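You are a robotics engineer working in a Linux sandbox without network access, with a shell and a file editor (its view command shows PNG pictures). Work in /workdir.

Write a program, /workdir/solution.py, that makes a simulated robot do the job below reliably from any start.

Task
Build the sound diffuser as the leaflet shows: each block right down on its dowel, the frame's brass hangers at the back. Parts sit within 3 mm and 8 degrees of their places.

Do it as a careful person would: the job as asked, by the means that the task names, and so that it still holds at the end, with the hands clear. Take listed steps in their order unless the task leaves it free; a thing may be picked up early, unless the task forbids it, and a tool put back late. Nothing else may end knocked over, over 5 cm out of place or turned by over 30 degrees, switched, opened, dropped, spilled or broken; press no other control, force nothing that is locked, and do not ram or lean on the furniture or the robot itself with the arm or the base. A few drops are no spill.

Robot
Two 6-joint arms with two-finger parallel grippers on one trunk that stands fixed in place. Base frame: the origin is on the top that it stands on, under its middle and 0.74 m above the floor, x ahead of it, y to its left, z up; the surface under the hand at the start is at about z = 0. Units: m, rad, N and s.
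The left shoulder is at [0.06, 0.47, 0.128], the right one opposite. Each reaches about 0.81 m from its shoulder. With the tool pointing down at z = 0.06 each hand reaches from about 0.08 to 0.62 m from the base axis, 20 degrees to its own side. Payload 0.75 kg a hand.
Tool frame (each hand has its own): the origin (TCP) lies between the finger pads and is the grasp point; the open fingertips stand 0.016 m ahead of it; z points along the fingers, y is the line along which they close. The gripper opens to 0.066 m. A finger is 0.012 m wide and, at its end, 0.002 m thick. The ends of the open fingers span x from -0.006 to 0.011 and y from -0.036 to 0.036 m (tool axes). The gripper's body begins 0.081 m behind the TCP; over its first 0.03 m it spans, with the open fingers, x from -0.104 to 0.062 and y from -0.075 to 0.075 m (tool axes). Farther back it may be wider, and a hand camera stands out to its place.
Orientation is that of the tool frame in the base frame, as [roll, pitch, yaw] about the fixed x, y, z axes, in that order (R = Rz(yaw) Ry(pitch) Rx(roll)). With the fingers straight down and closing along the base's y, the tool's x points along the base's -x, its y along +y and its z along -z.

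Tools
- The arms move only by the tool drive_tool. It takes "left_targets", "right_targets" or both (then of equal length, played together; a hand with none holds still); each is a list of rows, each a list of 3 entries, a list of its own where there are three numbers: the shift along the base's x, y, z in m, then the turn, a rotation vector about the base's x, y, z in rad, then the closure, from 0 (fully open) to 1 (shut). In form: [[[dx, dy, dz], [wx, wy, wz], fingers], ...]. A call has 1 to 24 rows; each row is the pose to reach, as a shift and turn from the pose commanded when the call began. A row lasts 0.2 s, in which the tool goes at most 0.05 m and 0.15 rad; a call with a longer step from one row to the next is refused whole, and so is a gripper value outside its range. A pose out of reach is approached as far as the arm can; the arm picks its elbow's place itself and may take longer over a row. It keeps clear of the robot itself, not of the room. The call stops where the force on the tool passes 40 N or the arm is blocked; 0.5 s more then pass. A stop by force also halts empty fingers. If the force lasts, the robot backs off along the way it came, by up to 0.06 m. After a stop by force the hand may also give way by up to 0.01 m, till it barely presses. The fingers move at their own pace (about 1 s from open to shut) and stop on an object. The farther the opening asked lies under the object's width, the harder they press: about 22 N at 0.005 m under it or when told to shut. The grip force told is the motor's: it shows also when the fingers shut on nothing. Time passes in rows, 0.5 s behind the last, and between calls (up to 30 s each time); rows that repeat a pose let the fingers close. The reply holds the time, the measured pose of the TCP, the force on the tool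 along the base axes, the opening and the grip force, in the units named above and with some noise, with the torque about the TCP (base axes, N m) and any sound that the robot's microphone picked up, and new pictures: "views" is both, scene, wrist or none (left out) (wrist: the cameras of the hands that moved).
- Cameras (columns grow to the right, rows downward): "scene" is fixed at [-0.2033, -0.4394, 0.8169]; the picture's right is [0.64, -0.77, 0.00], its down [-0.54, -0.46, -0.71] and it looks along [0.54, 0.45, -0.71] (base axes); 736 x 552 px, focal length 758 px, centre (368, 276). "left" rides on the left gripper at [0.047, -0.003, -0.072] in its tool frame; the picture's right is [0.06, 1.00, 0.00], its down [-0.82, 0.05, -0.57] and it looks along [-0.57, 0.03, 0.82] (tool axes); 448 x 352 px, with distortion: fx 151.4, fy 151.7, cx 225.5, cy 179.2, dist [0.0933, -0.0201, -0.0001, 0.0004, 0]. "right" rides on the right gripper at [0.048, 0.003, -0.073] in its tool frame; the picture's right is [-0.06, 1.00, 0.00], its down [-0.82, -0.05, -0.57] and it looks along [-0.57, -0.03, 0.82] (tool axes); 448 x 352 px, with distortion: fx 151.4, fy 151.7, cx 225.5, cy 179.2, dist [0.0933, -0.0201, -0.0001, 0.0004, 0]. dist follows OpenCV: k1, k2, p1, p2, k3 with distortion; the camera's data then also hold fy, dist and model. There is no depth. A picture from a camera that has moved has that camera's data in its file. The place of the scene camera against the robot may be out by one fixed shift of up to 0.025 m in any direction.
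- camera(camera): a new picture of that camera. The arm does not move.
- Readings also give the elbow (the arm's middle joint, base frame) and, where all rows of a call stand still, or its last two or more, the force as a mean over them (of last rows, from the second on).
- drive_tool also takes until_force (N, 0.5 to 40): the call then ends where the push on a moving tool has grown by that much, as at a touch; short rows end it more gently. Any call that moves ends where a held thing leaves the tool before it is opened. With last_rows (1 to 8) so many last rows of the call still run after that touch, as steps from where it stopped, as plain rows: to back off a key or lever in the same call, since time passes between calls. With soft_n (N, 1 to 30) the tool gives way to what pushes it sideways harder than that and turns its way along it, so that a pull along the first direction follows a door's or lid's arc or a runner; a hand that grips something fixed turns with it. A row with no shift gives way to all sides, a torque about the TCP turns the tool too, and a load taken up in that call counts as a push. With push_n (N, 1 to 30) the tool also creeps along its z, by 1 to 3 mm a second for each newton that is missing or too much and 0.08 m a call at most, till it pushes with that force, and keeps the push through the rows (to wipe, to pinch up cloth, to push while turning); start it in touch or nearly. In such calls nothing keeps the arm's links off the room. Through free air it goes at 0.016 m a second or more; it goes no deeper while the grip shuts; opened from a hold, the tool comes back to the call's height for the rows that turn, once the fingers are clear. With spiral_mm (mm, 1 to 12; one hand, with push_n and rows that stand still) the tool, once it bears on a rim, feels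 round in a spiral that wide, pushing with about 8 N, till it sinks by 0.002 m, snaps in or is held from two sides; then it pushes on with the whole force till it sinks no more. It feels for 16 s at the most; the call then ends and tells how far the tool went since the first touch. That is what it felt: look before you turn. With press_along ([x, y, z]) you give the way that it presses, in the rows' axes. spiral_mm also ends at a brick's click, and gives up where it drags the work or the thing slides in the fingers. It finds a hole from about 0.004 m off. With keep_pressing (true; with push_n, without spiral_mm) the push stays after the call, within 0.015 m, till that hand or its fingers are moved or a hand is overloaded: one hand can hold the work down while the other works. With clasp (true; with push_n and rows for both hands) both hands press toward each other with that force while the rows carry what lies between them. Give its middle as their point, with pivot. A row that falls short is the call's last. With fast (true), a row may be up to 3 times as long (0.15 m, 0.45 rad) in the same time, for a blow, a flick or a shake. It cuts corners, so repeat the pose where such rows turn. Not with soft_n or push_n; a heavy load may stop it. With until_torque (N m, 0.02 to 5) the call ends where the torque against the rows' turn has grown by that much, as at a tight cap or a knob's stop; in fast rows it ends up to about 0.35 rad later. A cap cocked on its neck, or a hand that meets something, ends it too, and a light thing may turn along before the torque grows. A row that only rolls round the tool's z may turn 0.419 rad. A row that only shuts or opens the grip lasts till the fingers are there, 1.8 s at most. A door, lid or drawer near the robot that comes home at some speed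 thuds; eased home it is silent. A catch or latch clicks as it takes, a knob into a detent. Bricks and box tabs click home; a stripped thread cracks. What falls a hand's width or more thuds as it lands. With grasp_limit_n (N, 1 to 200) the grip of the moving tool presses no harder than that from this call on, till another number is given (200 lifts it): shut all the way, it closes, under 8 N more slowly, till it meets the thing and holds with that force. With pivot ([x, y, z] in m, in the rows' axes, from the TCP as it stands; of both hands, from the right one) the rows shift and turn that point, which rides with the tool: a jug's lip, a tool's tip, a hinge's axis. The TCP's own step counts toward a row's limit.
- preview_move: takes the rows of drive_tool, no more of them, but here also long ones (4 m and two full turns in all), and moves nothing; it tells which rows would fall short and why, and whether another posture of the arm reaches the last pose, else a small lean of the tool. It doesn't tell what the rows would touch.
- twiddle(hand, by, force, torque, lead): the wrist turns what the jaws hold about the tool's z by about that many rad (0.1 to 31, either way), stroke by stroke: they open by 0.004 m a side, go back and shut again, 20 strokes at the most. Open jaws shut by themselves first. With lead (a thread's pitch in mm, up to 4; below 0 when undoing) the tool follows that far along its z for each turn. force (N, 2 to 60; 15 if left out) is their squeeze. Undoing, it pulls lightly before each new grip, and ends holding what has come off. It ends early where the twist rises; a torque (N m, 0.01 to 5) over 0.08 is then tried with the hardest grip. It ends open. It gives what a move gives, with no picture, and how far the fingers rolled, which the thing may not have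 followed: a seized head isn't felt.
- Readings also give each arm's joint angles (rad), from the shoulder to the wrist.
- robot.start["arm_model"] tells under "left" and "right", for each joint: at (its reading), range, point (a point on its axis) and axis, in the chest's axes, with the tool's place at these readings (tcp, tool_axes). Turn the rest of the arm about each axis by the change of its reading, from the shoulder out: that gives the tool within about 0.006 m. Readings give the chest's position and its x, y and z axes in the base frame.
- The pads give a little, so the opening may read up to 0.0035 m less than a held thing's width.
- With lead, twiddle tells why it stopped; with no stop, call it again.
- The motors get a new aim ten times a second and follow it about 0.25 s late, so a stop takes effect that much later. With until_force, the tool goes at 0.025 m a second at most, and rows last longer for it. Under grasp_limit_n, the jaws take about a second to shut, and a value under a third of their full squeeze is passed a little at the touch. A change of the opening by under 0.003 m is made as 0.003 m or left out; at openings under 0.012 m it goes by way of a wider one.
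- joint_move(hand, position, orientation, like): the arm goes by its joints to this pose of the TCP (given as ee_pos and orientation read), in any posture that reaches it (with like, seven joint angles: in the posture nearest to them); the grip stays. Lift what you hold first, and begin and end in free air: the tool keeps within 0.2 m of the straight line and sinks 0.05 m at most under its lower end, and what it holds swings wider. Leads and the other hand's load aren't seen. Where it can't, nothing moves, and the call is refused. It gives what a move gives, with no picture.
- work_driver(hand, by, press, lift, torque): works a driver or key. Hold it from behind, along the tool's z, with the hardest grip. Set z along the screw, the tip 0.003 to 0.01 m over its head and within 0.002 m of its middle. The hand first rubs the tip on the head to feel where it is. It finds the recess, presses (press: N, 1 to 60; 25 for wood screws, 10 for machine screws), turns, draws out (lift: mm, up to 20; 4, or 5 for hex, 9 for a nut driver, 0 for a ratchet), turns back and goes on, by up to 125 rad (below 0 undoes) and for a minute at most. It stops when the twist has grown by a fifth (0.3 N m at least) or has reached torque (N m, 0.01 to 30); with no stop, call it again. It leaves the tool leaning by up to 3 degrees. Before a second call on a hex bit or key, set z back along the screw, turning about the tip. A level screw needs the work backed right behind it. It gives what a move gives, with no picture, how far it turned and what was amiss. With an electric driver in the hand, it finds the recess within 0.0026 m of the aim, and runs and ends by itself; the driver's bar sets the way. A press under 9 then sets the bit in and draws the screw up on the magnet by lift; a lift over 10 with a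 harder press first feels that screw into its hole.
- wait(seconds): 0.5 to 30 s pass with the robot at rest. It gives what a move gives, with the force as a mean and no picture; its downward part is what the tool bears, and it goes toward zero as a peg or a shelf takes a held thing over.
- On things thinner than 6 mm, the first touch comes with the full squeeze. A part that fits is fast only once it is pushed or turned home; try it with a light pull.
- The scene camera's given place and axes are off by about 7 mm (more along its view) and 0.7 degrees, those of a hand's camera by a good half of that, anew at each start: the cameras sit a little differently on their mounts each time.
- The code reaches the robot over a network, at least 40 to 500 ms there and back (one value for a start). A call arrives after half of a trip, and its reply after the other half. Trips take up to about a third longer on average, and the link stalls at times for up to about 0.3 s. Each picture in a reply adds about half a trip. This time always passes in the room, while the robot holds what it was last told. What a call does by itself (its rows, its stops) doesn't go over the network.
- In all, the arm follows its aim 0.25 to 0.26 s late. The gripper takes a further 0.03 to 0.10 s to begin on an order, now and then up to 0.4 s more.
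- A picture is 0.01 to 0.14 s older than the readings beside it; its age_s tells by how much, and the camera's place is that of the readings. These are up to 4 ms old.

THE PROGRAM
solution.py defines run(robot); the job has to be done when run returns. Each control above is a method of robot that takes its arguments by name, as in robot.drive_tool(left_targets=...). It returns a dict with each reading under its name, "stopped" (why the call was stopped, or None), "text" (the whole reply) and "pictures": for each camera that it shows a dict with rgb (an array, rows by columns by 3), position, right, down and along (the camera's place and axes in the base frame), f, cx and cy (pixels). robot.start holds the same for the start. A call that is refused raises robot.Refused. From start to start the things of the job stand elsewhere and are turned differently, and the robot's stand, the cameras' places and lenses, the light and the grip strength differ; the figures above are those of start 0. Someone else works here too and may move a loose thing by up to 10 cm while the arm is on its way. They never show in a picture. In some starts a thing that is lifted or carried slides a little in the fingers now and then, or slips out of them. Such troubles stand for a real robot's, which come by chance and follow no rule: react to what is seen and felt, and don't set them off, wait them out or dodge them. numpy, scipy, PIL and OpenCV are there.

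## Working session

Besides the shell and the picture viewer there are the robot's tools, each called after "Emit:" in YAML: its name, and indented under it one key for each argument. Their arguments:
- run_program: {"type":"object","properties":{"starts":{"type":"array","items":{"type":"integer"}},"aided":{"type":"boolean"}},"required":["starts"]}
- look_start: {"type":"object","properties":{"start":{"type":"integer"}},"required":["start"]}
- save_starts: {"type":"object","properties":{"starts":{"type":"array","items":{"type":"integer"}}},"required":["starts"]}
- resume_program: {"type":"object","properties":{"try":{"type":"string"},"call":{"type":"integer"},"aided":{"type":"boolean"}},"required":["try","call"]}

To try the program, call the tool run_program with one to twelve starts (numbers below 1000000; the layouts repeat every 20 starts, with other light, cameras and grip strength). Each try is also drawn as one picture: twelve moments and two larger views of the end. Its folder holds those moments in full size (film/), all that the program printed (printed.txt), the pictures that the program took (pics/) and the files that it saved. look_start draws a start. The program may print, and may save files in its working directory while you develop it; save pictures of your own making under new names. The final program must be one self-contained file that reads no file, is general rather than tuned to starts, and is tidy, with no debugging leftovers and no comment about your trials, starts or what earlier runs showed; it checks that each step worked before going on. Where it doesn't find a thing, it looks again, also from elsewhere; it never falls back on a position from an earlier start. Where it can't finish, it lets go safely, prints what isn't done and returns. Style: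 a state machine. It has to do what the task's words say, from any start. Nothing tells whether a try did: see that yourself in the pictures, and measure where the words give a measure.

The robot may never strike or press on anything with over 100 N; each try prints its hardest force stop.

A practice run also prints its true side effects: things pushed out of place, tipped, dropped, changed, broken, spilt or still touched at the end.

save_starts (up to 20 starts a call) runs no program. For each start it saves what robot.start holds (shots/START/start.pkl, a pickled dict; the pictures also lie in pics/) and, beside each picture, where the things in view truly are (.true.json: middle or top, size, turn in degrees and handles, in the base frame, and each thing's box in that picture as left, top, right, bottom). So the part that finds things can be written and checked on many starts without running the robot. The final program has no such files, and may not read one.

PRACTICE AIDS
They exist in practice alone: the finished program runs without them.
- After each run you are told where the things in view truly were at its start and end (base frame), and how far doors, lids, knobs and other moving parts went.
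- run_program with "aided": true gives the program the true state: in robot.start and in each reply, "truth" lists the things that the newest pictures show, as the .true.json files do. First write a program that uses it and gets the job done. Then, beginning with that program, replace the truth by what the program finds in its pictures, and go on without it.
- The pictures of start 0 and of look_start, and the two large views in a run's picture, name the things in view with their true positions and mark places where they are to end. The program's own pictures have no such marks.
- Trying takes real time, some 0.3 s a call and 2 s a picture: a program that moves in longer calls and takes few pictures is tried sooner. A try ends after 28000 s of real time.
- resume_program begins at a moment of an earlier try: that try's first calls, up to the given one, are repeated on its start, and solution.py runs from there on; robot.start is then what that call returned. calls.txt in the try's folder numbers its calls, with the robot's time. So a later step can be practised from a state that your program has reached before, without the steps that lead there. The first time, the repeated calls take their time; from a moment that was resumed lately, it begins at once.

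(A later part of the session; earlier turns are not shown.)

```bash
cd /workdir; sed -n 58,100p src/20_picture.py; cat src/40_filter*
```

```text
    def at(self, image, pixels, *channel):
        """The values of a map at the nearest pixels."""
        index = (np.clip(pixels, 0, self.size - 1) + 0.5).astype(int)
        return image[(index[..., 1], index[..., 0], *channel)]

    def across(self, points, directions):
        """For points on edges: pixel, whether it is in view, and the edge's normal in the picture."""
        pixels, inside = self.project(points)
        tangents = unit(self.project(points + directions * 1e-4)[0] - pixels)
        return pixels, inside, np.stack([-tangents[..., 1], tangents[..., 0]], -1)

    def peaks(self, pixels, normals, reach):
        """Looks across edges. Gives for each the offsets (px) and the strengths (0 to 1) of the steps."""
        offsets = np.arange(-np.ceil(reach) - 2, np.ceil(reach) + 2.1, 0.5)
        line = pixels[:, None] + offsets[:, None] * normals[:, None]
        sideways = (normals[:, ::-1] * (1, -1))[:, None]
        profile = sum(cv2.remap(self.rgb, (line + k * sideways).astype(np.float32), None, cv2.INTER_LINEAR,
                                borderMode=cv2.BORDER_REPLICATE) for k in (-1, 0, 1)) / 3
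        step = length(profile[:, 4:] + profile[:, 3:-1] - profile[:, 1:-3] - profile[:, :-4]) / 2
        before, here, after = step[:, :-2], step[:, 1:-1], step[:, 2:]
        fine = np.clip(0.25 * (before - after) / (before - 2 * here + after - 1e-6), -0.3, 0.3)
        contrast = here / self.at(self.scale, line[:, 3:-3])
        strength = np.where((here > before) & (here >= after), contrast ** 3 / (contrast ** 3 + 0.8), 0)
        return offsets[3:-3] + fine, strength

    def strength(self, pixels, normals, blur):
        """How much of an edge with the given normal there is near each pixel (0 to 1)."""
        if blur not in self.edge_maps:
            dx, dy = (cv2.Sobel(self.rgb, -1, *order) / self.scale[..., None] / 4 for order in ((1, 0), (0, 1)))
            xx, yy, xy = (dx * dx).sum(2), (dy * dy).sum(2), (dx * dy).sum(2)
            tensor = np.dstack([xx - yy, 2 * xy]) / (xx + yy + 1)[..., None]
            self.edge_maps[blur] = cv2.GaussianBlur(tensor, (0, 0), blur) * blur
        tensor, x, y = self.at(self.edge_maps[blur], pixels), normals[..., 0], normals[..., 1]
        return np.clip(1.6 * (tensor[..., 0] * (x * x - y * y) + tensor[..., 1] * 2 * x * y), 0, 1)

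    def spots(self):
        """The pixels of small spots that are lighter and warmer than what lies round them."""
        warmth = np.log(self.rgb + 4) @ np.array([2, 0, -1], np.float32)
        peak = cv2.GaussianBlur(warmth, (0, 0), 1.5) - cv2.medianBlur(cv2.GaussianBlur(warmth, (0, 0), 4.0), 5)
        return np.argwhere((peak == cv2.dilate(peak, np.ones((9, 9)))) & (peak > 0.05))[:, ::-1]

    def cover(self, outline):
        """Marks what lies behind an outline of points in base axes as hidden."""


# ---------------------------------------------------------------- the filter

SLACK = spread(0.0011, 0.2 * DEG)
SURE = 0.62                     # a thing is where it is thought to be if that share of its edges shows


def agreement(found):
    """The share of all these edges' points that the picture shows. Very few points count for less."""
    counts = np.array([len(edges.rows) for edges in found])
    return counts @ [edges.match() for edges in found] / max(counts.sum(), 20)


class Model:
    """All that is known of the arms and the things, with one covariance of its errors."""

    def __init__(self, arms):
        self.arms = arms
        self.frame = Frame()
        self.blocks = [Block(kind) for row in LEAFLET for kind in row]
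        self.fixtures = [Fixture(pose(), box(0.05, 0.05, 0, 0.12), box(0.03, 0.03, 0, 0.3))] + [
            Fixture(upright(*arm.shoulder[:2], 0, 0), box(0.1, 0.1, 0, 0.02), box(0.055, 0.055, 0, 0.17))
            for arm in arms]
        self.covariance = np.zeros((0, 0))
        for thing in [self.frame] + self.blocks:
            thing.slot = self.new_slot(np.zeros(6))
        for arm in arms:
            view = arm.mount[:3, 2]
            arm.slots = self.new_slot([0.025] * 6 + [0.02] * 3), self.new_slot(SLACK), self.new_slot(
                spread(0.003, 0.4 * DEG))
            shift = arm.slots[2][:3]
            self.covariance[np.ix_(shift, shift)] += np.outer(view, view) * 0.007 ** 2

    @property
    def things(self):
        """The things whose place is known."""
        return [thing for thing in [self.frame] + self.blocks if thing.local is not None]

    @property
    def lost(self):
        return [block for block in self.blocks if block.local is None]

    @property
    def loose(self):
        """The blocks that are known to be neither in the frame nor in a hand."""
        return [block for block in self.blocks if block.local is not None and block.parent is None]

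    def new_slot(self, deviations):
        count = len(self.covariance)
        self.covariance = np.pad(self.covariance, (0, len(deviations)))
        slot = np.arange(count, len(self.covariance))
        self.covariance[slot, slot] = np.square(deviations)
        return slot

    def put(self, thing, parent, local, deviations):
        """Enters a thing at a pose in its parent's axes, and forgets what was known of it."""
        self.covariance[thing.slot] = 0
        self.covariance[:, thing.slot] = 0
        self.covariance[thing.slot, thing.slot] = np.square(deviations)
        thing.parent, thing.local = parent, local

    def lose(self, thing):
        self.put(thing, None, None, np.zeros(6))

    def loosen(self, thing, deviations):
        self.covariance[thing.slot, thing.slot] += np.square(deviations)

    def read(self, reply):
        """Takes the arms' new readings. The slack fades with the way that an arm has gone."""
        for arm in self.arms:
            before = arm.pose
            arm.read(reply)
            way = gap(arm.pose, before)
            kept = np.exp(-length(way[:3]) / 0.25 - length(way[3:]) / 2.0)
            slot = arm.slots[1]
            arm.slack = arm.slack * kept
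            self.covariance[slot] *= kept
            self.covariance[:, slot] *= kept
            self.covariance[slot, slot] += (1 - kept ** 2) * SLACK ** 2
            arm.refresh()

    def motion(self, item):
        """Maps a change of the filter's numbers to the step of an arm's tool or of a thing."""
        matrix = np.zeros((6, len(self.covariance)))
        if isinstance(item, Arm):
            about = twist_map(np.eye(3), item.pose[:3, 3])
            matrix[:, item.slots[0]] = about @ item.true_chain(item.joints)[1] @ item.loads(item.joints)
            matrix[:, item.slots[1]] = about
        elif item.parent is None:
            matrix[:, item.slot] = twist_map(np.eye(3), item.place)
        else:
            matrix = self.motion(item.parent)
            matrix[:, item.slot] = twist_map(item.parent.pose[:3, :3], item.place)
        return matrix

    def saved(self):
        return ([(arm.errors, arm.slack, arm.mount) for arm in self.arms],
                [(thing.parent, thing.local) for thing in [self.frame] + self.blocks], self.covariance.copy())

    def restore(self, saved, change=None):
        """Sets all estimates to saved ones, plus a change of the filter's numbers."""
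        if change is None:
            change = np.zeros(len(self.covariance))
        for arm, (errors, slack, mount) in zip(self.arms, saved[0]):
            arm.errors, arm.slack = errors + change[arm.slots[0]], slack + change[arm.slots[1]]
            arm.mount = nudged(mount, change[arm.slots[2]])
            arm.refresh()
        for thing, (parent, local) in zip([self.frame] + self.blocks, saved[1]):
            thing.parent, thing.local = parent, None if local is None else nudged(local, change[thing.slot])
        self.covariance = saved[2].copy()

    def aim(self, arm, picture):
        """Gives the picture its camera's pose and marks what the hand hides."""
        picture.camera = arm.camera
        picture.covered[:] = 0
        picture.covered[-45:] = 1
        for outline in finger_outlines(arm.opening, np.vstack([FINGER[0] + (0, 0.05, 0), FINGER])):
            picture.cover(carry(arm.pose, outline))

    def seeing(self, arm):
        """Like motion, for the arm's camera."""
        matrix = self.motion(arm)
        matrix[:, arm.slots[2]] = twist_map(arm.pose[:3, :3], arm.camera[:3, 3])
        return matrix

    def sight(self, arm, thing, seen):
        """Takes in that a search has seen a thing at a pose, as the camera's present place would have it."""
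        corners = np.array(list(itertools.product(*zip(*thing.boxes[0]))))
        rays = unit(carry(inverse(arm.camera) @ seen, corners))
        saved, change = self.saved(), np.zeros(len(self.covariance))
        for _ in range(4):
            points = carry(thing.pose, corners)
            offsets = points - arm.camera[:3, 3]
            rows = np.vstack([(np.eye(3) - np.outer(unit(offset), unit(offset))) / length(offset)
                              @ np.c_[np.eye(3), np.cross(np.eye(3), point).T]
                              for offset, point in zip(offsets, points)]) @ (self.motion(thing) - self.seeing(arm))
            gains = [np.linalg.solve(rows @ self.covariance @ rows.T + noise ** 2 * np.eye(len(rows)),
                                     rows @ self.covariance).T for noise in (0.004, 0.025)]
            change = gains[0] @ ((rays @ arm.camera[:3, :3].T - unit(offsets)).ravel() + rows @ change)
            self.restore(saved, change)
        self.covariance = self.covariance - gains[1] @ rows @ self.covariance

    def edges(self, arm, picture, subjects):
        """The edges that the picture should show of the subjects: things, or the arm for its fingers."""
        self.aim(arm, picture)
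        things, found, seeing = self.things, [], self.seeing(arm)
        for subject in subjects:
            if subject is arm:
                parts = finger_edges(arm, picture)
            else:
                parts = plain_edges(subject, things, picture, subject.parent is arm)
            if subject is self.frame:
                more = dowel_edges(subject, things, picture)
                parts = [np.concatenate(pair, axis) for pair, axis in zip(zip(parts, more), (0, 0, 0, 1))]
            if len(parts[0]) >= 8:
                edges = Edges(subject, picture, *parts)
                edges.motion = self.motion(subject) - seeing
                rows = edges.rows @ edges.motion
                edges.doubt = np.sqrt(((rows @ self.covariance) * rows).sum(1))
                found.append(edges)
        return found

    def fit(self, arm, picture, subjects, widest=6.0):
        """Moves the estimates till the subjects' edges lie on the picture's. The search across the edges
        narrows from their uncertainty to under a pixel. Gives the edges and the new covariance."""
        saved, count = self.saved(), len(self.covariance)
        change, gain = np.zeros(count), np.eye(count)
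        for narrowing in ((1.3, 1.0, 0.75), (0.55, 0.4, 0.3), (0.2, 0.1, 0.0)):
            found, drawn = self.edges(arm, picture, subjects), change
            for edges in found:
                edges.doubt = np.minimum(edges.doubt, widest)
                edges.measure(picture, 2.5 + 2.5 * narrowing[0] * edges.doubt.max())
            for share in narrowing:
                information, pull = np.zeros((count, count)), np.zeros(count)
                for edges in found:
                    expected = edges.rows @ (edges.motion @ (change - drawn))
                    width = np.hypot(0.6, share * edges.doubt)
                    offsets, sure = edges.nearest(expected, width)
                    weighted = edges.rows.T * (sure / (0.8 * width) ** 2)
                    own = weighted @ edges.rows
                    about = twist_map(np.eye(3), edges.middle)
                    damping = np.linalg.inv(np.eye(6) + own @ about * spread(0.00012, 0.08 * DEG) ** 2 @ about.T)
                    information += edges.motion.T @ damping @ own @ edges.motion
                    pull += edges.motion.T @ damping @ weighted @ (offsets - expected)
                gain = np.linalg.inv(np.eye(count) + self.covariance @ information)
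                change = gain @ self.covariance @ (information @ change + pull)
            self.restore(saved, change)
        found = self.edges(arm, picture, subjects)
        for edges in found:
            edges.measure(picture, 2)
        covariance = gain @ self.covariance
        return found, (covariance + covariance.T) / 2

    def confirm(self, arm, picture, thing, widest):
        """Fits one thing alone, with all that sits in it. Gives the share of its edges that the picture shows."""
        parts = list(self.frame.seated.values()) if thing is self.frame else []
        found, self.covariance = self.fit(arm, picture, [thing] + parts, widest)
        return agreement(found)

    def watch(self, arm, picture):
        """Takes in a picture. Things that it does not show where they should be are left as they were."""
        subjects = [thing for thing in self.things if thing.parent in (None, self.frame, arm)]
        if arm.opening > 0.045 and not any(thing.parent is arm for thing in subjects):
            subjects.append(arm)
        tries, saved = [], self.saved()
        for looseness in (0, 3):
            self.restore(saved)
            self.covariance[arm.slots[1], arm.slots[1]] += (looseness * SLACK) ** 2
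            before = self.saved()
            found, covariance = self.fit(arm, picture, subjects)
            share = agreement([edges for edges in found if arm not in (edges.thing, edges.thing.parent)])
            tries.append((share - 0.03 * looseness, before, self.saved(), found, covariance))
            if share > 0.7:
                break
        _, before, after, found, covariance = max(tries, key=lambda each: each[0])
        self.restore(after)
        framed = [edges for edges in found if self.frame in (edges.thing, edges.thing.parent)]
        amiss = [edges for edges in found if edges.match() < 0.45 or edges in framed and agreement(framed) < 0.55]
        if amiss:
            self.restore(before)
            found, covariance = self.fit(arm, picture, [edges.thing for edges in found if edges not in amiss])
        self.covariance = covariance
        for thing in self.things:
            thing.match = None
        for edges in found + amiss:
            if edges.thing is not arm and len(edges.rows) >= 20:
                edges.thing.match = edges.match()
        self.frame.match = agreement(framed) if sum(len(edges.rows) for edges in framed) >= 40 else None
        return found + amiss
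```

```bash
cd /workdir; cat src/50_search* src/60_room*
```

```text
# ---------------------------------------------------------------- searching

def upright_poses(places, z, yaws):
    """A stack of upright poses: each of the places at each of the yaws."""
    poses = np.tile(np.array([upright(0, 0, z, yaw) for yaw in yaws]), (len(places), 1, 1))
    poses[:, :2, 3] = np.repeat(places, len(yaws), axis=0)
    return poses


def grid(middle, reach, step):
    offsets = np.arange(-reach, reach + step / 2, step)
    return np.stack(np.meshgrid(offsets, offsets), -1).reshape(-1, 2) + middle[:2]


def ratings(thing, poses, picture, blur, others=()):
    """How well the picture's colours and edges agree with a thing at each of many poses (0 to 1)."""
    (points, directions, faces), (spots, normals, colours) = thing.marks()
    eye, result = picture.camera[:3, 3], np.zeros(len(poses))

    def shown(marks, pixels, inside):
        clear = cast(others, eye, marks.reshape(-1, 3))[0].reshape(inside.shape) > 1 if others else True
        return inside & clear & (picture.at(picture.covered, pixels) == 0)

    for first in range(0, len(poses), 2000):
        index = np.arange(first, min(first + 2000, len(poses)))
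        axes, places = poses[index, :3, :3].transpose(0, 2, 1), poses[index, None, :3, 3]
        local_eye = (eye - places) @ poses[index, :3, :3]
        marks = spots @ axes + places
        pixels, inside = picture.project(marks)
        facing = np.maximum(0, (unit(local_eye - spots) * normals).sum(-1) - 0.1)
        weights = facing * shown(marks, pixels, inside)
        colour = (weights * picture.at(picture.colours, pixels, colours)).sum(1) / (
            0.8 * weights.sum(1) + 0.2 * facing.sum(1) + 1e-6)
        good = colour > 0.5
        marks = points @ axes[good] + places[good]
        pixels, inside, across = picture.across(marks, directions @ axes[good])
        facing = (((local_eye[good] - points)[:, :, None] * faces).sum(-1) > 0).any(-1)
        weights = facing & shown(marks, pixels, inside)
        edge = (weights * picture.strength(pixels, across, blur)).sum(1) / (
            0.7 * weights.sum(1) + 0.3 * facing.sum(1) + 1e-6)
        result[index[good]] = colour[good] * edge
    return result


def polished(thing, start, picture, others, steps):
    """Climbs from a pose to the best rated one near it, by ever smaller random steps."""
    random, rating = np.random.default_rng(0), 0.0
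    for scale, blur in ((1.0, 1.8), (0.7, 1.5), (0.4, 1.1), (0.2, 1.0)):
        moves = np.r_[np.zeros((1, 6)), random.normal(size=(200, 6)) @ steps * scale]
        poses = np.tile(start, (len(moves), 1, 1))
        poses[:, :3, :3] = Rotation.from_rotvec(moves[:, 3:]).as_matrix() @ start[:3, :3]
        poses[:, :3, 3] += moves[:, :3]
        rated = ratings(thing, poses, picture, blur, others)
        start, rating = poses[rated.argmax()], rated.max()
    return start, rating


def on_dowels(start, picture):
    """Moves a pose of the bare frame till its dowels lie on the small light spots near them."""
    feet = np.array([cell_place(cell) + UP * 0.011 for cell in CELLS])
    firmness = np.diag(1 / spread(0.02, 0.06))
    for reach in (9, 9, 7, 5, 4, 3):
        points = carry(start, feet)
        pixels, inside = picture.project(points)
        offsets = picture.spots() - pixels[:, None]
        offsets = offsets[np.arange(len(feet)), length(offsets).argmin(1)]
        weights = inside * np.exp(-(length(offsets) / reach) ** 2)
        slopes = np.stack([picture.project(carry(nudged(start, step * 1e-5), feet))[0] - pixels
                           for step in np.eye(6)], -1) * 1e5
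        start = nudged(start, np.linalg.lstsq(np.r_[(slopes * weights[:, None, None]).reshape(-1, 6), firmness],
                                              np.r_[(offsets * weights[:, None]).ravel(), np.zeros(6)], rcond=None)[0])
    return start


def best_poses(poses, rated, count, apart, least):
    """The best rated poses that lie apart from each other."""
    rated, best = rated.copy(), []
    while len(best) < count and len(rated) and rated.max() > least:
        best.append(poses[rated.argmax()])
        rated[length(poses[:, :3, 3] - best[-1][:3, 3]) < apart] = 0
    return best


def find_fingers(model, arm, picture):
    """Finds where the camera sits on the hand from the outline of the open fingers."""
    picture.camera = arm.camera
    points, directions = finger_lines(arm)
    sideways, deep = np.arange(-0.009, 0.0091, 0.001), np.arange(-0.021, 0.0211, 0.0015)
    shifts = np.array(list(itertools.product(sideways, sideways, deep))) @ arm.mount[:3, :3].T
    pixels, _, normals = picture.across(points - (shifts @ arm.pose[:3, :3].T)[:, None], directions)
    arm.mount = nudged(arm.mount, np.r_[shifts[picture.strength(pixels, normals, 1.8).mean(1).argmax()], 0, 0, 0])
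    model.confirm(arm, picture, arm, 1.5)


def frame_sightings(frame, picture, middle, reach, yaws, others):
    """The poses near the given place at which the picture may show the frame, the best first."""
    poses = upright_poses(grid(middle, reach, 0.006), 0, yaws)
    starts = best_poses(poses, ratings(frame, poses, picture, 2.5, others), 5, 0.02, 0.05)
    steps = np.diag(spread((0.004, 0.004, 0.009), 0.04))
    found = [polished(frame, start, picture, others, steps) for start in starts]
    found = [seen for seen, rating in sorted(found, key=lambda item: -item[1])[:3] if rating > 0.25]
    return found if frame.seated else found + [on_dowels(seen, picture) for seen in found]


def hanger_votes(frame, picture):
    """How much brass the picture shows behind the frame's +y side and behind its -y side."""
    patch = np.array(list(itertools.product(np.arange(0.055, 0.095, 0.002), np.arange(0.074, 0.1, 0.002), [0.003])))
    votes = []
    for side in (1, -1):
        pixels, inside = picture.project(carry(frame.pose, np.r_[patch * (1, side, 1), patch * (-1, side, 1)]))
        votes.append((picture.at(picture.brass, pixels) * inside).mean())
    return np.array(votes)


def find_leaflet(model, picture):
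    """Finds the foot of the leaflet, which leans on its stand behind the frame, and enters it as an obstacle."""
    xs = np.arange(0.115, 0.4, 0.004) + model.frame.place[0]
    ys = np.arange(-0.4, 0.4, 0.01) + model.frame.place[1]
    pixels, inside = picture.project(np.stack([*np.meshgrid(xs, ys), np.zeros((len(ys), len(xs)))], -1))
    white = cv2.blur(picture.at(picture.paper, pixels) * inside, (5, 1)) > 0.55
    feet = np.c_[xs[white.argmax(1)], ys][white.any(1)]
    best = feet[:0]
    for a, b in itertools.combinations(feet[::3], 2):
        slope = (b[0] - a[0]) / (b[1] - a[1])
        near = feet[abs(feet[:, 0] - a[0] - slope * (feet[:, 1] - a[1])) < 0.008]
        best = near if len(near) > len(best) and abs(slope) < 0.5 else best
    if len(best) >= 12:
        line, middle = np.polyfit(best[:, 1], best[:, 0], 1), (best[0, 1] + best[-1, 1]) / 2
        half = max(0.21, 0.42 - (best[-1, 1] - best[0, 1]) / 2)
        foot = upright(np.polyval(line, middle), middle, 0, -np.arctan(line[0])) @ pose(turn((0, 30 * DEG, 0)))
        model.fixtures.append(Fixture(foot @ pose(None, (0.045, 0, 0)), box(0.05, half, 0, 0.3)))
    return len(best) >= 12


def overlapping(block, at, others):
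    """Whether a block at this pose would stand in another thing."""
    points = carry(at, np.array([(x, y, block.length * z) for x in (-0.014, 0, 0.014) for y in (-0.014, 0, 0.014)
                                 for z in (0.2, 0.5, 0.8)]))
    return any(distance(points, other.pose, other.boxes) < 0 for other in others)


def standing_sightings(kind, picture, middle, reach, others):
    """The poses near the given place at which the picture may show an upright block, with ratings."""
    block, places = Block(kind), grid(middle, reach, 0.005)
    tops = np.c_[places, np.full(len(places), TRAY_Z + block.length)]
    pixels, keep = picture.project(tops)
    keep &= (picture.at(picture.colours, pixels, kind) > 0.5) & (picture.at(picture.covered, pixels) == 0)
    keep &= cast(others, picture.camera[:3, 3], tops)[0] > 1
    poses = upright_poses(places[keep], TRAY_Z, np.arange(6) * 15 * DEG)
    starts = best_poses(poses, ratings(block, poses, picture, 1.8, others), 8, 0.02, 0.2)
    steps = np.diag(spread((0.003, 0.003, 0.002), (0, 0, 0.1)))
    return [(*polished(block, start, picture, others, steps), kind) for start in starts]


def find_frame(model, arm, picture, yaws):
    """Looks for the frame round where it should be, or ahead of the camera. Gives whether it is found."""
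    frame, saved, best = model.frame, model.saved(), (0.72, None)
    new = frame.local is None
    middle = arm.camera[:3, 3] + (0.06, 0, 0) if new else frame.place
    others = [block for block in model.things[1:] if block.parent is not frame]
    for seen in frame_sightings(frame, picture, middle, 0.13, yaws, others):
        if new:
            model.put(frame, None, upright(*seen[:2, 3], 0, yaw_of(seen)), spread((0, 0, 2e-4), (1e-4, 1e-4, 0)))
        if new or arm.registered:
            model.loosen(frame, spread((0.1, 0.1, 0), (0, 0, 1)))
        model.sight(arm, frame, seen)
        best = max(best, (model.confirm(arm, picture, frame, 2.5), model.saved()), key=lambda item: item[0])
        model.restore(saved)
        model.aim(arm, picture)
    if best[1]:
        model.restore(best[1])
        arm.registered = True
    return best[1] is not None


def find_near(model, arm, picture, thing, leeway):
    """Looks for a thing that has shifted a little. The leeway is in its parent's axes. Gives whether it is found."""
    saved = model.saved()
    model.aim(arm, picture)
    others = [other for other in model.things if thing not in (other, other.parent)]
    axes = np.eye(3) if thing.parent is None else thing.parent.pose[:3, :3]
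    seen = polished(thing, thing.pose, picture, others, leeway[:, None] * np.kron(np.eye(2), axes.T))[0]
    model.loosen(thing, 2 * leeway)
    model.sight(arm, thing, seen)
    found = model.confirm(arm, picture, thing, 2.5) > SURE
    if not found:
        model.restore(saved)
    return found


def find_standing(model, arm, picture, middle, reach):
    """Looks for the lost blocks as upright ones, the plainest first. Gives the blocks that it found."""
    found = []
    for least in (0.6, 0.45, 0.35):
        model.aim(arm, picture)
        kinds = {block.kind for block in model.lost}
        others = model.things + model.fixtures
        sightings = [each for kind in kinds for each in standing_sightings(kind, picture, middle, reach, others)]
        for seen, rating, kind in sorted(sightings, key=lambda item: -item[1]):
            block = next((block for block in model.lost if block.kind == kind), None)
            if rating < least or block is None or overlapping(block, seen, model.things + model.fixtures):
                continue
            saved = model.saved()
            model.put(block, None, upright(*seen[:2, 3], TRAY_Z, yaw_of(seen)),
                      spread((0.03, 0.03, 0.0015), (0.002, 0.002, 0.1)))
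            model.sight(arm, block, seen)
            if model.confirm(arm, picture, block, 2.0) > 0.68:
                found.append(block)
            else:
                model.restore(saved)
    return found


# ---------------------------------------------------------------- planning

PAD = np.array([0.003, 0.0, 0.008])     # the middle of the pads' touch on a block, in tool axes
WIDE, LOOSE = 0.048, 0.045              # the least opening to take a block, and that to let it go
LEANS = (0, 8, 15, 22, 30)              # of the hand on an upright block, in degrees
HOVER = 0.022                           # the room under a block or the fingertips before they go down


def lattice(*ranges):
    return np.array(list(itertools.product(*(np.linspace(*each) for each in ranges))))


def hand_points(opening):
    """Points on the outside of a hand in tool axes: the wedges of the fingers, the body and the camera."""
    fingers = [lattice((-0.006 - 0.37 * back, 0.011 + 0.2 * back, 3),
                       (opening / 2, opening / 2 + 0.003 + 0.42 * back, 2), (0.0175 - back, 0.0175 - back, 1))
               for back in (0, 0.005, 0.01, 0.016, 0.023, 0.03, 0.04, 0.052, 0.066, 0.08, 0.095)]
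    body = lattice((-0.104, 0.062, 9), (-0.075, 0.075, 8), (-0.111, -0.081, 2))
    camera = carry(pose(turn((0, -35 * DEG, 0)), (0.047, 0, -0.072)),
                   lattice((-0.023, 0.023, 4), (-0.023, 0.023, 4), (-0.025, 0.003, 2)))
    return np.vstack(fingers + [np.vstack(fingers) * (1, -1, 1), body, camera])


def block_points(block, held):
    """Points on a held block in tool axes."""
    return carry(held, lattice((-HALF, HALF, 4), (-HALF, HALF, 4), (0, block.length, 5)))


def grip(block, lean, depth):
    """A block's pose in tool axes when the hand leans so and the fingertips are that far below its top."""
    axes = pointing(0, lean)
    tip = min(axes[2] @ ((x, 0, 0.0175) - PAD) for x in (-0.002, 0.01))
    return inverse(pose(axes, UP * (block.length - depth - tip) - axes @ PAD))


def quarter_turns(at):
    """The four poses in which a block fills the same place."""
    return [at @ upright(0, 0, 0, k * np.pi / 2) for k in range(4)]


class Room:
    """The obstacles as they stand now, apart from the things left out."""

    def __init__(self, model, *left_out):
        self.parts = [(thing.pose, thing.boxes) for thing in model.things + model.fixtures
                      if thing not in left_out and not isinstance(thing.parent, Arm)]
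        if model.frame.local is not None and model.frame not in left_out:
            low, high = box(DOWEL_RADIUS, DOWEL_RADIUS, 0, DOWEL)
            self.parts.append((model.frame.pose, [(cell_place(cell) + low, cell_place(cell) + high) for cell in CELLS]))
        self.radii = np.array([length(abs(np.array(boxes)).max(1)).max() for _, boxes in self.parts])
        self.places = np.array([at[:3, 3] for at, _ in self.parts])

    def clearance(self, points, tools, least=0.04, table=True):
        """The least room (up to the given one) round points in tool axes with the tool at each of the poses."""
        for tool in tools:
            moved = carry(tool, points)
            least = min(least, moved[:, 2].min()) if table else least
            for number in np.flatnonzero(length(self.places - tool[:3, 3]) < self.radii + 0.2):
                near = length(moved - self.places[number]) < self.radii[number] + max(least, 0)
                if near.any():
                    least = min(least, distance(moved[near], *self.parts[number]))
        return least

    def headroom(self, points, tool, margin):
        """How far the tool has to rise for the points to be above all that lies near them."""
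        for rise in np.arange(0, 0.2, 0.005):
            if self.clearance(points, [raised(tool, rise)]) >= margin:
                return rise
        return 0.2

    def route(self, arm, goal, points, margin=0.02):
        """Paths of postures from the arm's pose to the goal: straight up, across, and straight down."""
        end, best = arm.posture(goal), (-1.0, None)
        if end is None:
            return None
        rises = (0, 0.02, 0.04, 0.06, 0.085, 0.11, 0.14)
        ups, downs = ([arm.line(raised(tool, rise), joints) for rise in rises]
                      for tool, joints in ((arm.pose, arm.joints), (goal, end)))
        ups, downs = ([path for path in paths if path is not None] or [joints[None]]
                      for paths, joints in ((ups, arm.joints), (downs, end)))
        for up, down in sorted(itertools.product(ups, downs), key=lambda both: len(both[0]) + len(both[1])):
            for tuck in (0, 0.25):
                shares = np.linspace(0, 1, int(abs(down[-1] - up[-1]).max() / 0.06) + 3)[:, None]
                swing = up[-1] + shares * (down[-1] - up[-1]) + np.sin(shares * np.pi) * tuck * np.array(
                    [0, -1, 0.3, 0, 0.7, 0])
                room = self.clearance(points, [arm.true_chain(joints)[0] for joints in swing])
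                if room > best[0]:
                    best = room, [path for path in (up, swing, down[::-1]) if abs(path[-1] - path[0]).max() > 1e-3]
                if room >= margin:
                    return best[1]
        return best[1] if best[0] > 0.004 else None


def access(arm, room, block, at, held, opening):
    """The cheapest quarter turn in which the arm gets down to a block's pose, and its cost."""
    best, hand = (None, np.inf), hand_points(opening)
    for quarter, turned in enumerate(quarter_turns(at)):
        tool = turned @ inverse(held)
        if tool[2, 2] > -0.4 or arm.stretch(tool) > REACH:
            continue
        clear = room.clearance(hand, [raised(tool, rise) for rise in (0, 0.02, 0.05)])
        if clear < 0.003:
            continue
        top = raised(tool, max(0.04, room.headroom(block_points(block, held), tool, HOVER)))
        joints = arm.posture(top)
        if joints is None or arm.line(tool, joints) is None:
            continue
        cost = (max(0, 0.01 - clear) * 200 + max(0, arm.stretch(top) - 0.54) * 40
                + abs(joints[3]) * 0.5 + abs(joints[5]) * 0.3)
        best = min(best, (quarter, cost), key=lambda item: item[1])
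    return best


def plan_grip(arm, room, block, start, goal, leans=LEANS):
    """The cheapest grip with which the arm takes the block from one pose to another, or None."""
    best, least = None, np.inf
    options = [(abs(lean - 15) * 0.05 + (0.027 - depth) * 150, lean * DEG, depth)
               for lean in leans for depth in (0.027, 0.0195, 0.016) if depth < block.length - 0.009]
    for cost, lean, depth in sorted(options):
        held = grip(block, lean, depth)
        for at, opening in ((goal, LOOSE), (start, WIDE)):
            cost += access(arm, room, block, at, held, opening)[1] if cost < least else 0
        if cost < least:
            best, least = held, cost
    return best


def passes(frame, cell):
    """The heights at which a block meets something on its way down to a cell. With each comes the offset from
    the dowel that leaves the most room there, and that the taller neighbours allow."""
    offsets, rooms = grid(np.zeros(2), 0.0018, 0.0003), []
    for other, block in frame.seated.items():
        step = np.array([other[1] - cell[1], cell[0] - other[0]])
        if abs(step).max() == 1:
            rooms.append((block.length, np.where(step, PITCH - 2 * HALF - offsets * step, -1).max(1)))
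    result = []
    for height in sorted({top for top, _ in rooms}, reverse=True):
        ahead = np.min([room for top, room in rooms if top == height], axis=0)
        squeeze = sum(np.minimum(room + 0.0002, 0) for top, room in rooms if top > height)
        result.append((height, offsets[(np.minimum(ahead, 0.0026) + 3 * squeeze - 0.2 * length(offsets)).argmax()]))
    return result + [(DOWEL, np.zeros(2))]


class Ground:
    """A map of where the pictures have shown the bare table."""

    def __init__(self):
        self.points = lattice((0.05, 0.6, 56), (-0.6, 0.6, 121), (0, 0, 1)).reshape(56, 121, 3)
        self.bare = np.zeros((56, 121), np.uint8)

    def watch(self, picture):
        pixels, shown = picture.project(self.points)
        shown &= (picture.at(picture.covered, pixels) == 0) & (length(self.points - picture.camera[:3, 3]) < 0.45)
        self.bare[shown] = picture.at(picture.colours, pixels, WOOD)[shown] > 0.5

    def spots(self, room, radius):
        """Places on the bare table with that much free room round them."""
        size = 2 * round(radius / 0.01) + 1
        free = cv2.blur(self.bare.astype(np.float32), (size, size), borderType=cv2.BORDER_CONSTANT) > 0.96
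        return [place for place in self.points[::2, ::2][free[::2, ::2]]
                if room.clearance(np.zeros((1, 3)), [pose(None, place + UP * 0.02)], radius + 0.015, False) > radius]
```

```bash
cd /workdir; cat src/70_body* src/80_job*
```

```text
# ---------------------------------------------------------------- driving

class Setback(Exception):
    """A step did not work out."""


class Body:
    """The robot as the job uses it. One arm works at a time; it moves by true poses and keeps the model up to date."""

    def __init__(self, robot):
        self.robot = robot
        self.arms = [Arm(name, robot.start) for name in ("left", "right")]
        self.model = Model(self.arms)
        self.ground = Ground()
        self.picture = None
        self.stopped = None

    @property
    def load(self):
        """The block in the working hand, or None."""
        return next((block for block in self.model.blocks if block.parent is self.arm), None)

    def take_in(self, reply):
        arm = self.arm
        self.model.read(reply)
        self.stopped = reply.get("stopped")
        data = reply.get("pictures", {}).get(arm.name)
        if data:
            first = arm.table is None
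            if first:
                arm.table = table_colour(data["rgb"])
            self.picture = Picture(data, arm.table)
            if first:
                find_fingers(self.model, arm, self.picture)
            self.model.aim(arm, self.picture)

    def send(self, commands, look=False):
        """Drives through commanded poses. Gives whether it got to their end without a stop."""
        arm = self.arm
        rows = [arm.command]
        for command in commands:
            step = gap(command, rows[-1])
            parts = int(max(length(step[:3]) / 0.048, length(step[3:]) / 0.145)) + 1
            rows += [nudged(rows[-1], step * (k + 1) / parts) for k in range(parts)]
        for first in range(1, len(rows), 24):
            steps = [gap(row, arm.command) for row in rows[first:first + 24]]
            targets = [[step[:3].tolist(), step[3:].tolist(), arm.closure] for step in steps]
            views = {"views": "wrist"} if look and first + 24 >= len(rows) else {}
            self.take_in(self.robot.drive_tool(**{arm.name + "_targets": targets}, **views))
            arm.command = nudged(arm.command, steps[-1])
            if self.stopped:
                arm.command = arm.command_for(arm.joints)
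                arm.trail_covariance[-6:, -6:] += np.diag(spread(0.008, 0.02) ** 2)
                return False
        return True

    def follow(self, paths, speed=0.04, look=False, free=True):
        """Drives along paths of postures. A free move is one that should touch nothing."""
        arm = self.arm
        arm.way = arm.joints, paths[-1][-1] if paths else arm.joints
        commands = [command for path in paths for command in arm.commands(path, speed)] or [arm.command]
        if not self.send(commands + commands[-1:], look):
            raise Setback("the %s arm was stopped: %s" % (arm.name, self.stopped))
        if self.load and abs(arm.opening - 2 * HALF) > 0.008:
            raise Setback("the block has left the fingers")
        if free and paths:
            arm.learn_trail()

    def move(self, goal, speed=0.03, **options):
        """Moves the tool straight to the goal."""
        path = self.arm.line(goal, self.arm.joints)
        if path is None:
            raise Setback("the %s arm does not reach that far" % self.arm.name)
        self.follow([path], speed, **options)

    def travel(self, goal, look=False):
        """Moves the tool to the goal over all obstacles."""
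        arm, block = self.arm, self.load
        points = hand_points(max(arm.opening, FULL_OPENING * (1 - arm.closure)))
        if block:
            points = np.vstack([points, block_points(block, block.local)])
        paths = Room(self.model).route(arm, goal, points)
        if paths is None:
            raise Setback("the %s arm finds no way" % arm.name)
        self.follow(paths, look=look)

    def set_opening(self, opening):
        self.arm.closure = 1 - opening / FULL_OPENING
        self.send([self.arm.command_for(self.arm.joints)] * 2)

    def park(self, arm):
        """Takes an arm out of the other one's way, unless it is there."""
        self.arm = arm
        if arm.pose[1, 3] * arm.side < 0.36 or arm.pose[2, 3] < 0.18:
            self.travel(pose(pointing(0, 0), (0.27, 0.42 * arm.side, 0.25)))

    def use(self, arm):
        self.park(self.arms[arm is self.arms[0]])
        self.arm = arm

    def view(self, x, y, z, yaw=0.0, lean=0.0):
        """A pose above the table, or the nearest one that the arm reaches."""
        goal = pose(pointing(yaw, lean), (x, y, z))
        inwards = unit((self.arm.shoulder - goal[:3, 3]) * (1, 1, 0))
        while self.arm.stretch(goal) > REACH - 0.015:
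            goal[:3, 3] += inwards * 0.005
        return goal

    def lookout(self, *where):
        """Takes in a picture from above the table."""
        self.travel(self.view(*where), look=True)
        self.watch()
        self.ground.watch(self.picture)

    def watch(self):
        return self.model.watch(self.arm, self.picture)

    def shown(self, thing, leeway):
        """Whether the last picture shows a thing where it is thought to be, or else within the leeway of that."""
        if (thing.match or 0) < SURE and find_near(self.model, self.arm, self.picture, thing, leeway):
            self.watch()
        return (thing.match or 0) >= SURE

    def sees(self, thing, leeway):
        self.watch()
        return self.shown(thing, leeway)


# ---------------------------------------------------------------- the job

SLID = spread((0.001, 0.0003, 0.001), (0.3 * DEG, 1.2 * DEG, 0.5 * DEG))    # how a block may shift in the fingers
PUSHED = spread((0.001, 0.001, 0), (0, 0, 0.4 * DEG))                       # and the frame when it is touched
FEELERS = np.array([(0, 0), (0, 0), (1, 0), (-1, 0), (0, 1), (0, -1)]) * 0.001
BLOCKED = 5.5                   # the push in N at which a block stands on something
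PATIENCE = 8                    # setbacks in a row after which the job is given up


class Job(Body):
    """The state machine. Each state is a method that gives the next one."""

    def __init__(self, robot):
        super().__init__(robot)
        self.frame = self.model.frame
        self.block = self.held = None   # the block to be taken, with its planned pose in tool axes,
        self.cell = self.spot = None    # and where that goes: to a cell, or else to a pose on the table
        self.quarter = 0                # the quarter turn in which the block is taken or put
        self.last_seen = np.array([0.3, 0.0, 0.0])
        self.setbacks = 0

    def run(self):
        state = self.survey
        while state:
            try:
                state = state()
            except (Setback, self.robot.Refused) as trouble:
                print("Setback:", trouble)
                self.setbacks += 1
                state = self.recover if self.setbacks < PATIENCE else self.finish if self.setbacks == PATIENCE else None

    # ---- looking round

    def survey(self):
        """Finds the frame with each arm's camera, and with it the arm's errors; then the leaflet and the blocks."""
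        model = self.model
        for arm in self.arms:
            self.use(arm)
            self.locate_frame()
            x, y = self.frame.place[:2]
            if arm is self.arms[0]:
                self.lookout(x + 0.03, y, 0.22)
                if np.diff(hanger_votes(self.frame, self.picture)) > 0:
                    self.frame.local = self.frame.local @ upright(0, 0, 0, np.pi)
                self.lookout(x - 0.02, y + 0.02, 0.2, 0, 25 * DEG)
                find_leaflet(model, self.picture)
            self.lookout(x, y + 0.05 * arm.side, 0.2, -arm.side * 70 * DEG, 15 * DEG)
            for ahead, aside in ((0.03, 0.25), (0.08, 0.31)):
                self.scan(x + ahead, y + aside * arm.side)
        return self.search

    def locate_frame(self):
        """Looks for the frame from one place after another."""
        known = self.frame.local is not None
        x, y = self.frame.place[:2] if known else (0.28, 0.07)
        yaws = (yaw_of(self.frame.pose) if known else -np.pi / 2) + np.arange(-24, 25, 4) * DEG
        for ahead, aside in ((0.01, 0.02), (-0.05, 0), (0.07, 0), (0, 0.08), (0, -0.08), (-0.1, 0.03)):
            self.travel(self.view(x + ahead, y + aside * self.arm.side, 0.25), look=True)
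            if find_frame(self.model, self.arm, self.picture, yaws):
                return self.watch()
        raise Setback("the frame is not to be seen")

    def scan(self, x, y):
        """Looks down near a place. Forgets the loose blocks that are gone, and finds those that are there."""
        self.lookout(x, y, 0.24)
        camera = self.arm.camera[:3, 3]
        for block in self.model.loose:
            if block.match is not None and block.match < 0.45 and length((block.place - camera)[:2]) < 0.2:
                self.model.lose(block)
        found = find_standing(self.model, self.arm, self.picture, camera + (0.05, 0, 0), 0.17)
        if found:
            self.watch()
        for block in [block for block in found if (block.match or 0) < 0.85]:
            self.lookout(*block.place[:2], 0.18)
            if (block.match or 0) < SURE:
                self.model.lose(block)

    def search(self):
        """Looks for lost blocks, first where the last one was seen and then all over the table."""
        places = sorted(itertools.product((0.14, 0.28, 0.4), np.arange(-0.37, 0.5, 0.14)),
                        key=lambda place: length(place - self.last_seen[:2]))
        for x, y in [self.last_seen[:2] - (0.02, 0)] + places:
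            if not self.model.lost:
                break
            self.use(self.arms[int(y < self.frame.place[1] - 0.06)])
            self.scan(x, y)
        return self.choose

    # ---- choosing the next move

    def cell_pose(self, cell):
        return self.frame.pose @ pose(None, cell_place(cell))

    def choose(self):
        """Picks a block for the leaflet's present step, and an arm, a grip and a cell for it."""
        cells = [cell for cell in CELLS if cell not in self.frame.seated]
        if not cells:
            return self.finish
        kind = min(LEAFLET[row][column] for row, column in cells)
        cells = [cell for cell in cells if LEAFLET[cell[0]][cell[1]] == kind]
        blocks = [block for block in self.model.loose if block.kind == kind]
        if not blocks:
            raise Setback("no %s block is to be seen" % NAMES[kind])

        def rank(option):
            arm, block, cell = option
            return ((block.place[1] - self.frame.place[1]) * arm.side < 0, arm is not self.arm,
                    -self.cell_pose(cell)[1, 3] * arm.side, block.place[0])

        options = sorted(itertools.product(self.arms, blocks, cells), key=rank)
        for arm, block, cell in options:
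            if self.plan(arm, block, self.cell_pose(cell)):
                self.cell = cell
                return self.approach
        for arm, block, cell in options:
            if self.plan_relay(arm, block, cell):
                return self.approach
        for block in blocks:
            self.model.lose(block)
        raise Setback("no arm gets a %s block to its dowel" % NAMES[kind])

    def plan(self, arm, block, goal, leans=LEANS):
        held = plan_grip(arm, Room(self.model, block), block, block.pose, goal, leans)
        if held is not None:
            self.use(arm)
            self.block, self.held, self.cell, self.spot = block, held, None, goal
        return held is not None

    def plan_relay(self, arm, block, cell):
        """Plans to stand the block where the other arm can take it on to the cell."""
        other, room = self.arms[arm is self.arms[0]], Room(self.model, block)
        places = sorted(self.ground.spots(room, 0.04),
                        key=lambda place: max(length(place - each.shoulder) for each in self.arms))
        for place in places[:12:3]:
            spot = upright(*place, 0)
            if (plan_grip(other, room, block, spot, self.cell_pose(cell)) is not None
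                    and self.plan(arm, block, spot)):
                return True
        return False

    # ---- taking a block

    def grip_pose(self, height=0.0):
        return raised(quarter_turns(self.block.pose)[self.quarter] @ inverse(self.held), height)

    def approach(self):
        """Goes above the block and checks that it is still there."""
        arm, block, room = self.arm, self.block, Room(self.model, self.block)
        self.last_seen = block.place
        self.quarter = access(arm, room, block, block.pose, self.held, WIDE)[0]
        if self.quarter is None:
            raise Setback("the hand has no room at the block")
        spare = room.clearance(hand_points(WIDE), [self.grip_pose()]) - (WIDE / 2 - HALF)
        arm.closure = 1 - (WIDE + np.clip(spare, 0, 0.012)) / FULL_OPENING
        for height in (0.055, 0.04):
            self.travel(self.grip_pose(height), look=True)
            if self.sees(block, spread((0.002, 0.002, 0), (0, 0, 2 * DEG))):
                return self.grasp
        self.model.lose(block)
        raise Setback("the block is not where it was")

    def grasp(self):
        arm, block, model = self.arm, self.block, self.model
        self.move(self.grip_pose(0.03))
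        self.move(self.grip_pose(), look=True)
        if not self.sees(block, spread((0.002, 0.002, 0), (0, 0, 2 * DEG))):
            raise Setback("the block is not between the fingers")
        if length(gap(self.grip_pose(), arm.pose)[:3]) > 0.002:
            self.move(self.grip_pose())
        self.set_opening(0.0)
        if abs(arm.opening - 2 * HALF) > 0.004:
            raise Setback("the fingers have missed the block")
        held = inverse(arm.pose) @ quarter_turns(block.pose)[self.quarter]
        held[1, 3] = 0
        model.put(block, arm, held, spread(0.002, 2 * DEG))
        rise = Room(model).headroom(block_points(block, held), arm.pose, HOVER)
        self.move(raised(arm.pose, max(rise, 0.03)), look=True)
        self.check_block()
        return self.bring

    # ---- putting it down

    def goal(self):
        return quarter_turns(self.spot if self.cell is None else self.cell_pose(self.cell))[self.quarter]

    def put_pose(self, height, offset=(0, 0)):
        shift = pose(None, self.frame.pose[:3, :2] @ offset + UP * height)
        return shift @ self.goal() @ inverse(self.block.local)

    def misfit(self, offset=(0, 0)):
        """How the held block lies against its goal."""
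        return gap(self.block.pose, pose(None, self.frame.pose[:3, :2] @ offset) @ self.goal())

    def check_block(self):
        """Takes in the last picture, and makes sure of how the block sits in the fingers."""
        self.model.loosen(self.block, SLID)
        if not self.sees(self.block, 5 * SLID):
            raise Setback("the block is not in the fingers as it was")

    def check_both(self):
        """Likewise, and makes sure of the frame if the block is on its way into it."""
        self.model.loosen(self.frame, PUSHED)
        self.check_block()
        if self.cell and not self.shown(self.frame, 4 * PUSHED):
            raise Setback("the frame is not where it was")

    def bring(self):
        """Carries the block till it hovers over its goal."""
        arm, block, room = self.arm, self.block, Room(self.model)
        self.quarter = 0
        self.quarter = access(arm, room, block, self.goal(), block.local, LOOSE)[0]
        if self.quarter is None:
            raise Setback("the hand has no room at the goal")
        rise = room.headroom(block_points(block, block.local), self.put_pose(0), HOVER)
        self.travel(self.put_pose(max(rise, HOVER)), look=True)
        self.check_both()
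        return self.insert if self.cell else self.set_down

    def line_up(self, height, offset):
        """Brings the block's foot to a height, and by sight to an offset from the dowel."""
        for attempt in range(4):
            self.move(self.put_pose(height, offset), speed=0.01, look=attempt == 0)
            if attempt == 0:
                self.check_both()
            misfit = self.misfit(offset)
            if length(misfit[:2]) < 0.0012 + 0.0003 * attempt and length(misfit[3:]) < (1 + 0.3 * attempt) * DEG:
                break

    def push_past(self, height, offset):
        """Lowers the block gently. Gives whether its foot gets under the height."""
        for beyond in (0.003, 0.006, 0.009):
            self.move(self.put_pose(height - beyond, offset), speed=0.005, free=False)
            if self.misfit()[2] < height:
                return True
            if self.arm.force[2] > BLOCKED:
                break
        self.move(raised(self.arm.pose, 0.007), speed=0.005, free=False)
        return False

    def insert(self):
        """Takes the block down past its neighbours' tops and onto the dowel, a short push at a time."""
        for height, offset in passes(self.frame, self.cell):
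            for feeler in FEELERS:
                self.line_up(height + 0.005, offset + feeler)
                if self.push_past(height - 0.0035, offset + feeler):
                    break
            else:
                raise Setback("the block does not go down")
        return self.press

    def press(self):
        """Pushes the block down to the frame's floor."""
        for depth in (0.004, 0.007, 0.01):
            self.move(self.put_pose(-depth), speed=0.006, free=False, look=True)
            self.check_both()
            if self.misfit()[2] < 0.0016:
                return self.release
        raise Setback("the block sticks on its dowel")

    def set_down(self):
        self.line_up(0.008, np.zeros(2))
        self.move(self.put_pose(-0.003), speed=0.005, free=False)
        return self.release

    def release(self):
        """Lets go, withdraws and checks how the block stands."""
        arm, block, model = self.arm, self.block, self.model
        goal, parent = self.goal(), self.frame if self.cell else None
        self.set_opening(LOOSE)
        model.put(block, parent, inverse(self.frame.pose) @ goal if parent else goal, spread(0.001, 1 * DEG))
        if self.cell:
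            self.frame.seated[self.cell] = block
            model.loosen(self.frame, PUSHED)
        self.move(raised(arm.pose, 0.045), look=True)
        if not self.sees(block, spread(0.002, 3 * DEG)):
            raise Setback("the block is not where it was put")
        self.setbacks = 0
        return self.choose

    # ---- trouble, and the end

    def recover(self):
        """Gets the hand clear and finds out how things stand."""
        arm, model = self.arm, self.model
        if self.load and abs(arm.opening - 2 * HALF) > 0.008:
            self.last_seen = self.load.place
            model.lose(self.load)
        if not self.load:
            self.set_opening(max(LOOSE, arm.opening))
        for rise in np.arange(0.17 - arm.pose[2, 3], 0.005, -0.02):
            if arm.line(raised(arm.pose, rise), arm.joints) is not None:
                self.move(raised(arm.pose, rise), free=False)
                break
        if not all(each.registered for each in self.arms):
            return self.survey
        self.locate_frame()
        return self.bring if self.load else self.search

    def finish(self):
        for arm in self.arms:
            self.park(arm)


def run(robot):
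    Job(robot).run()
```

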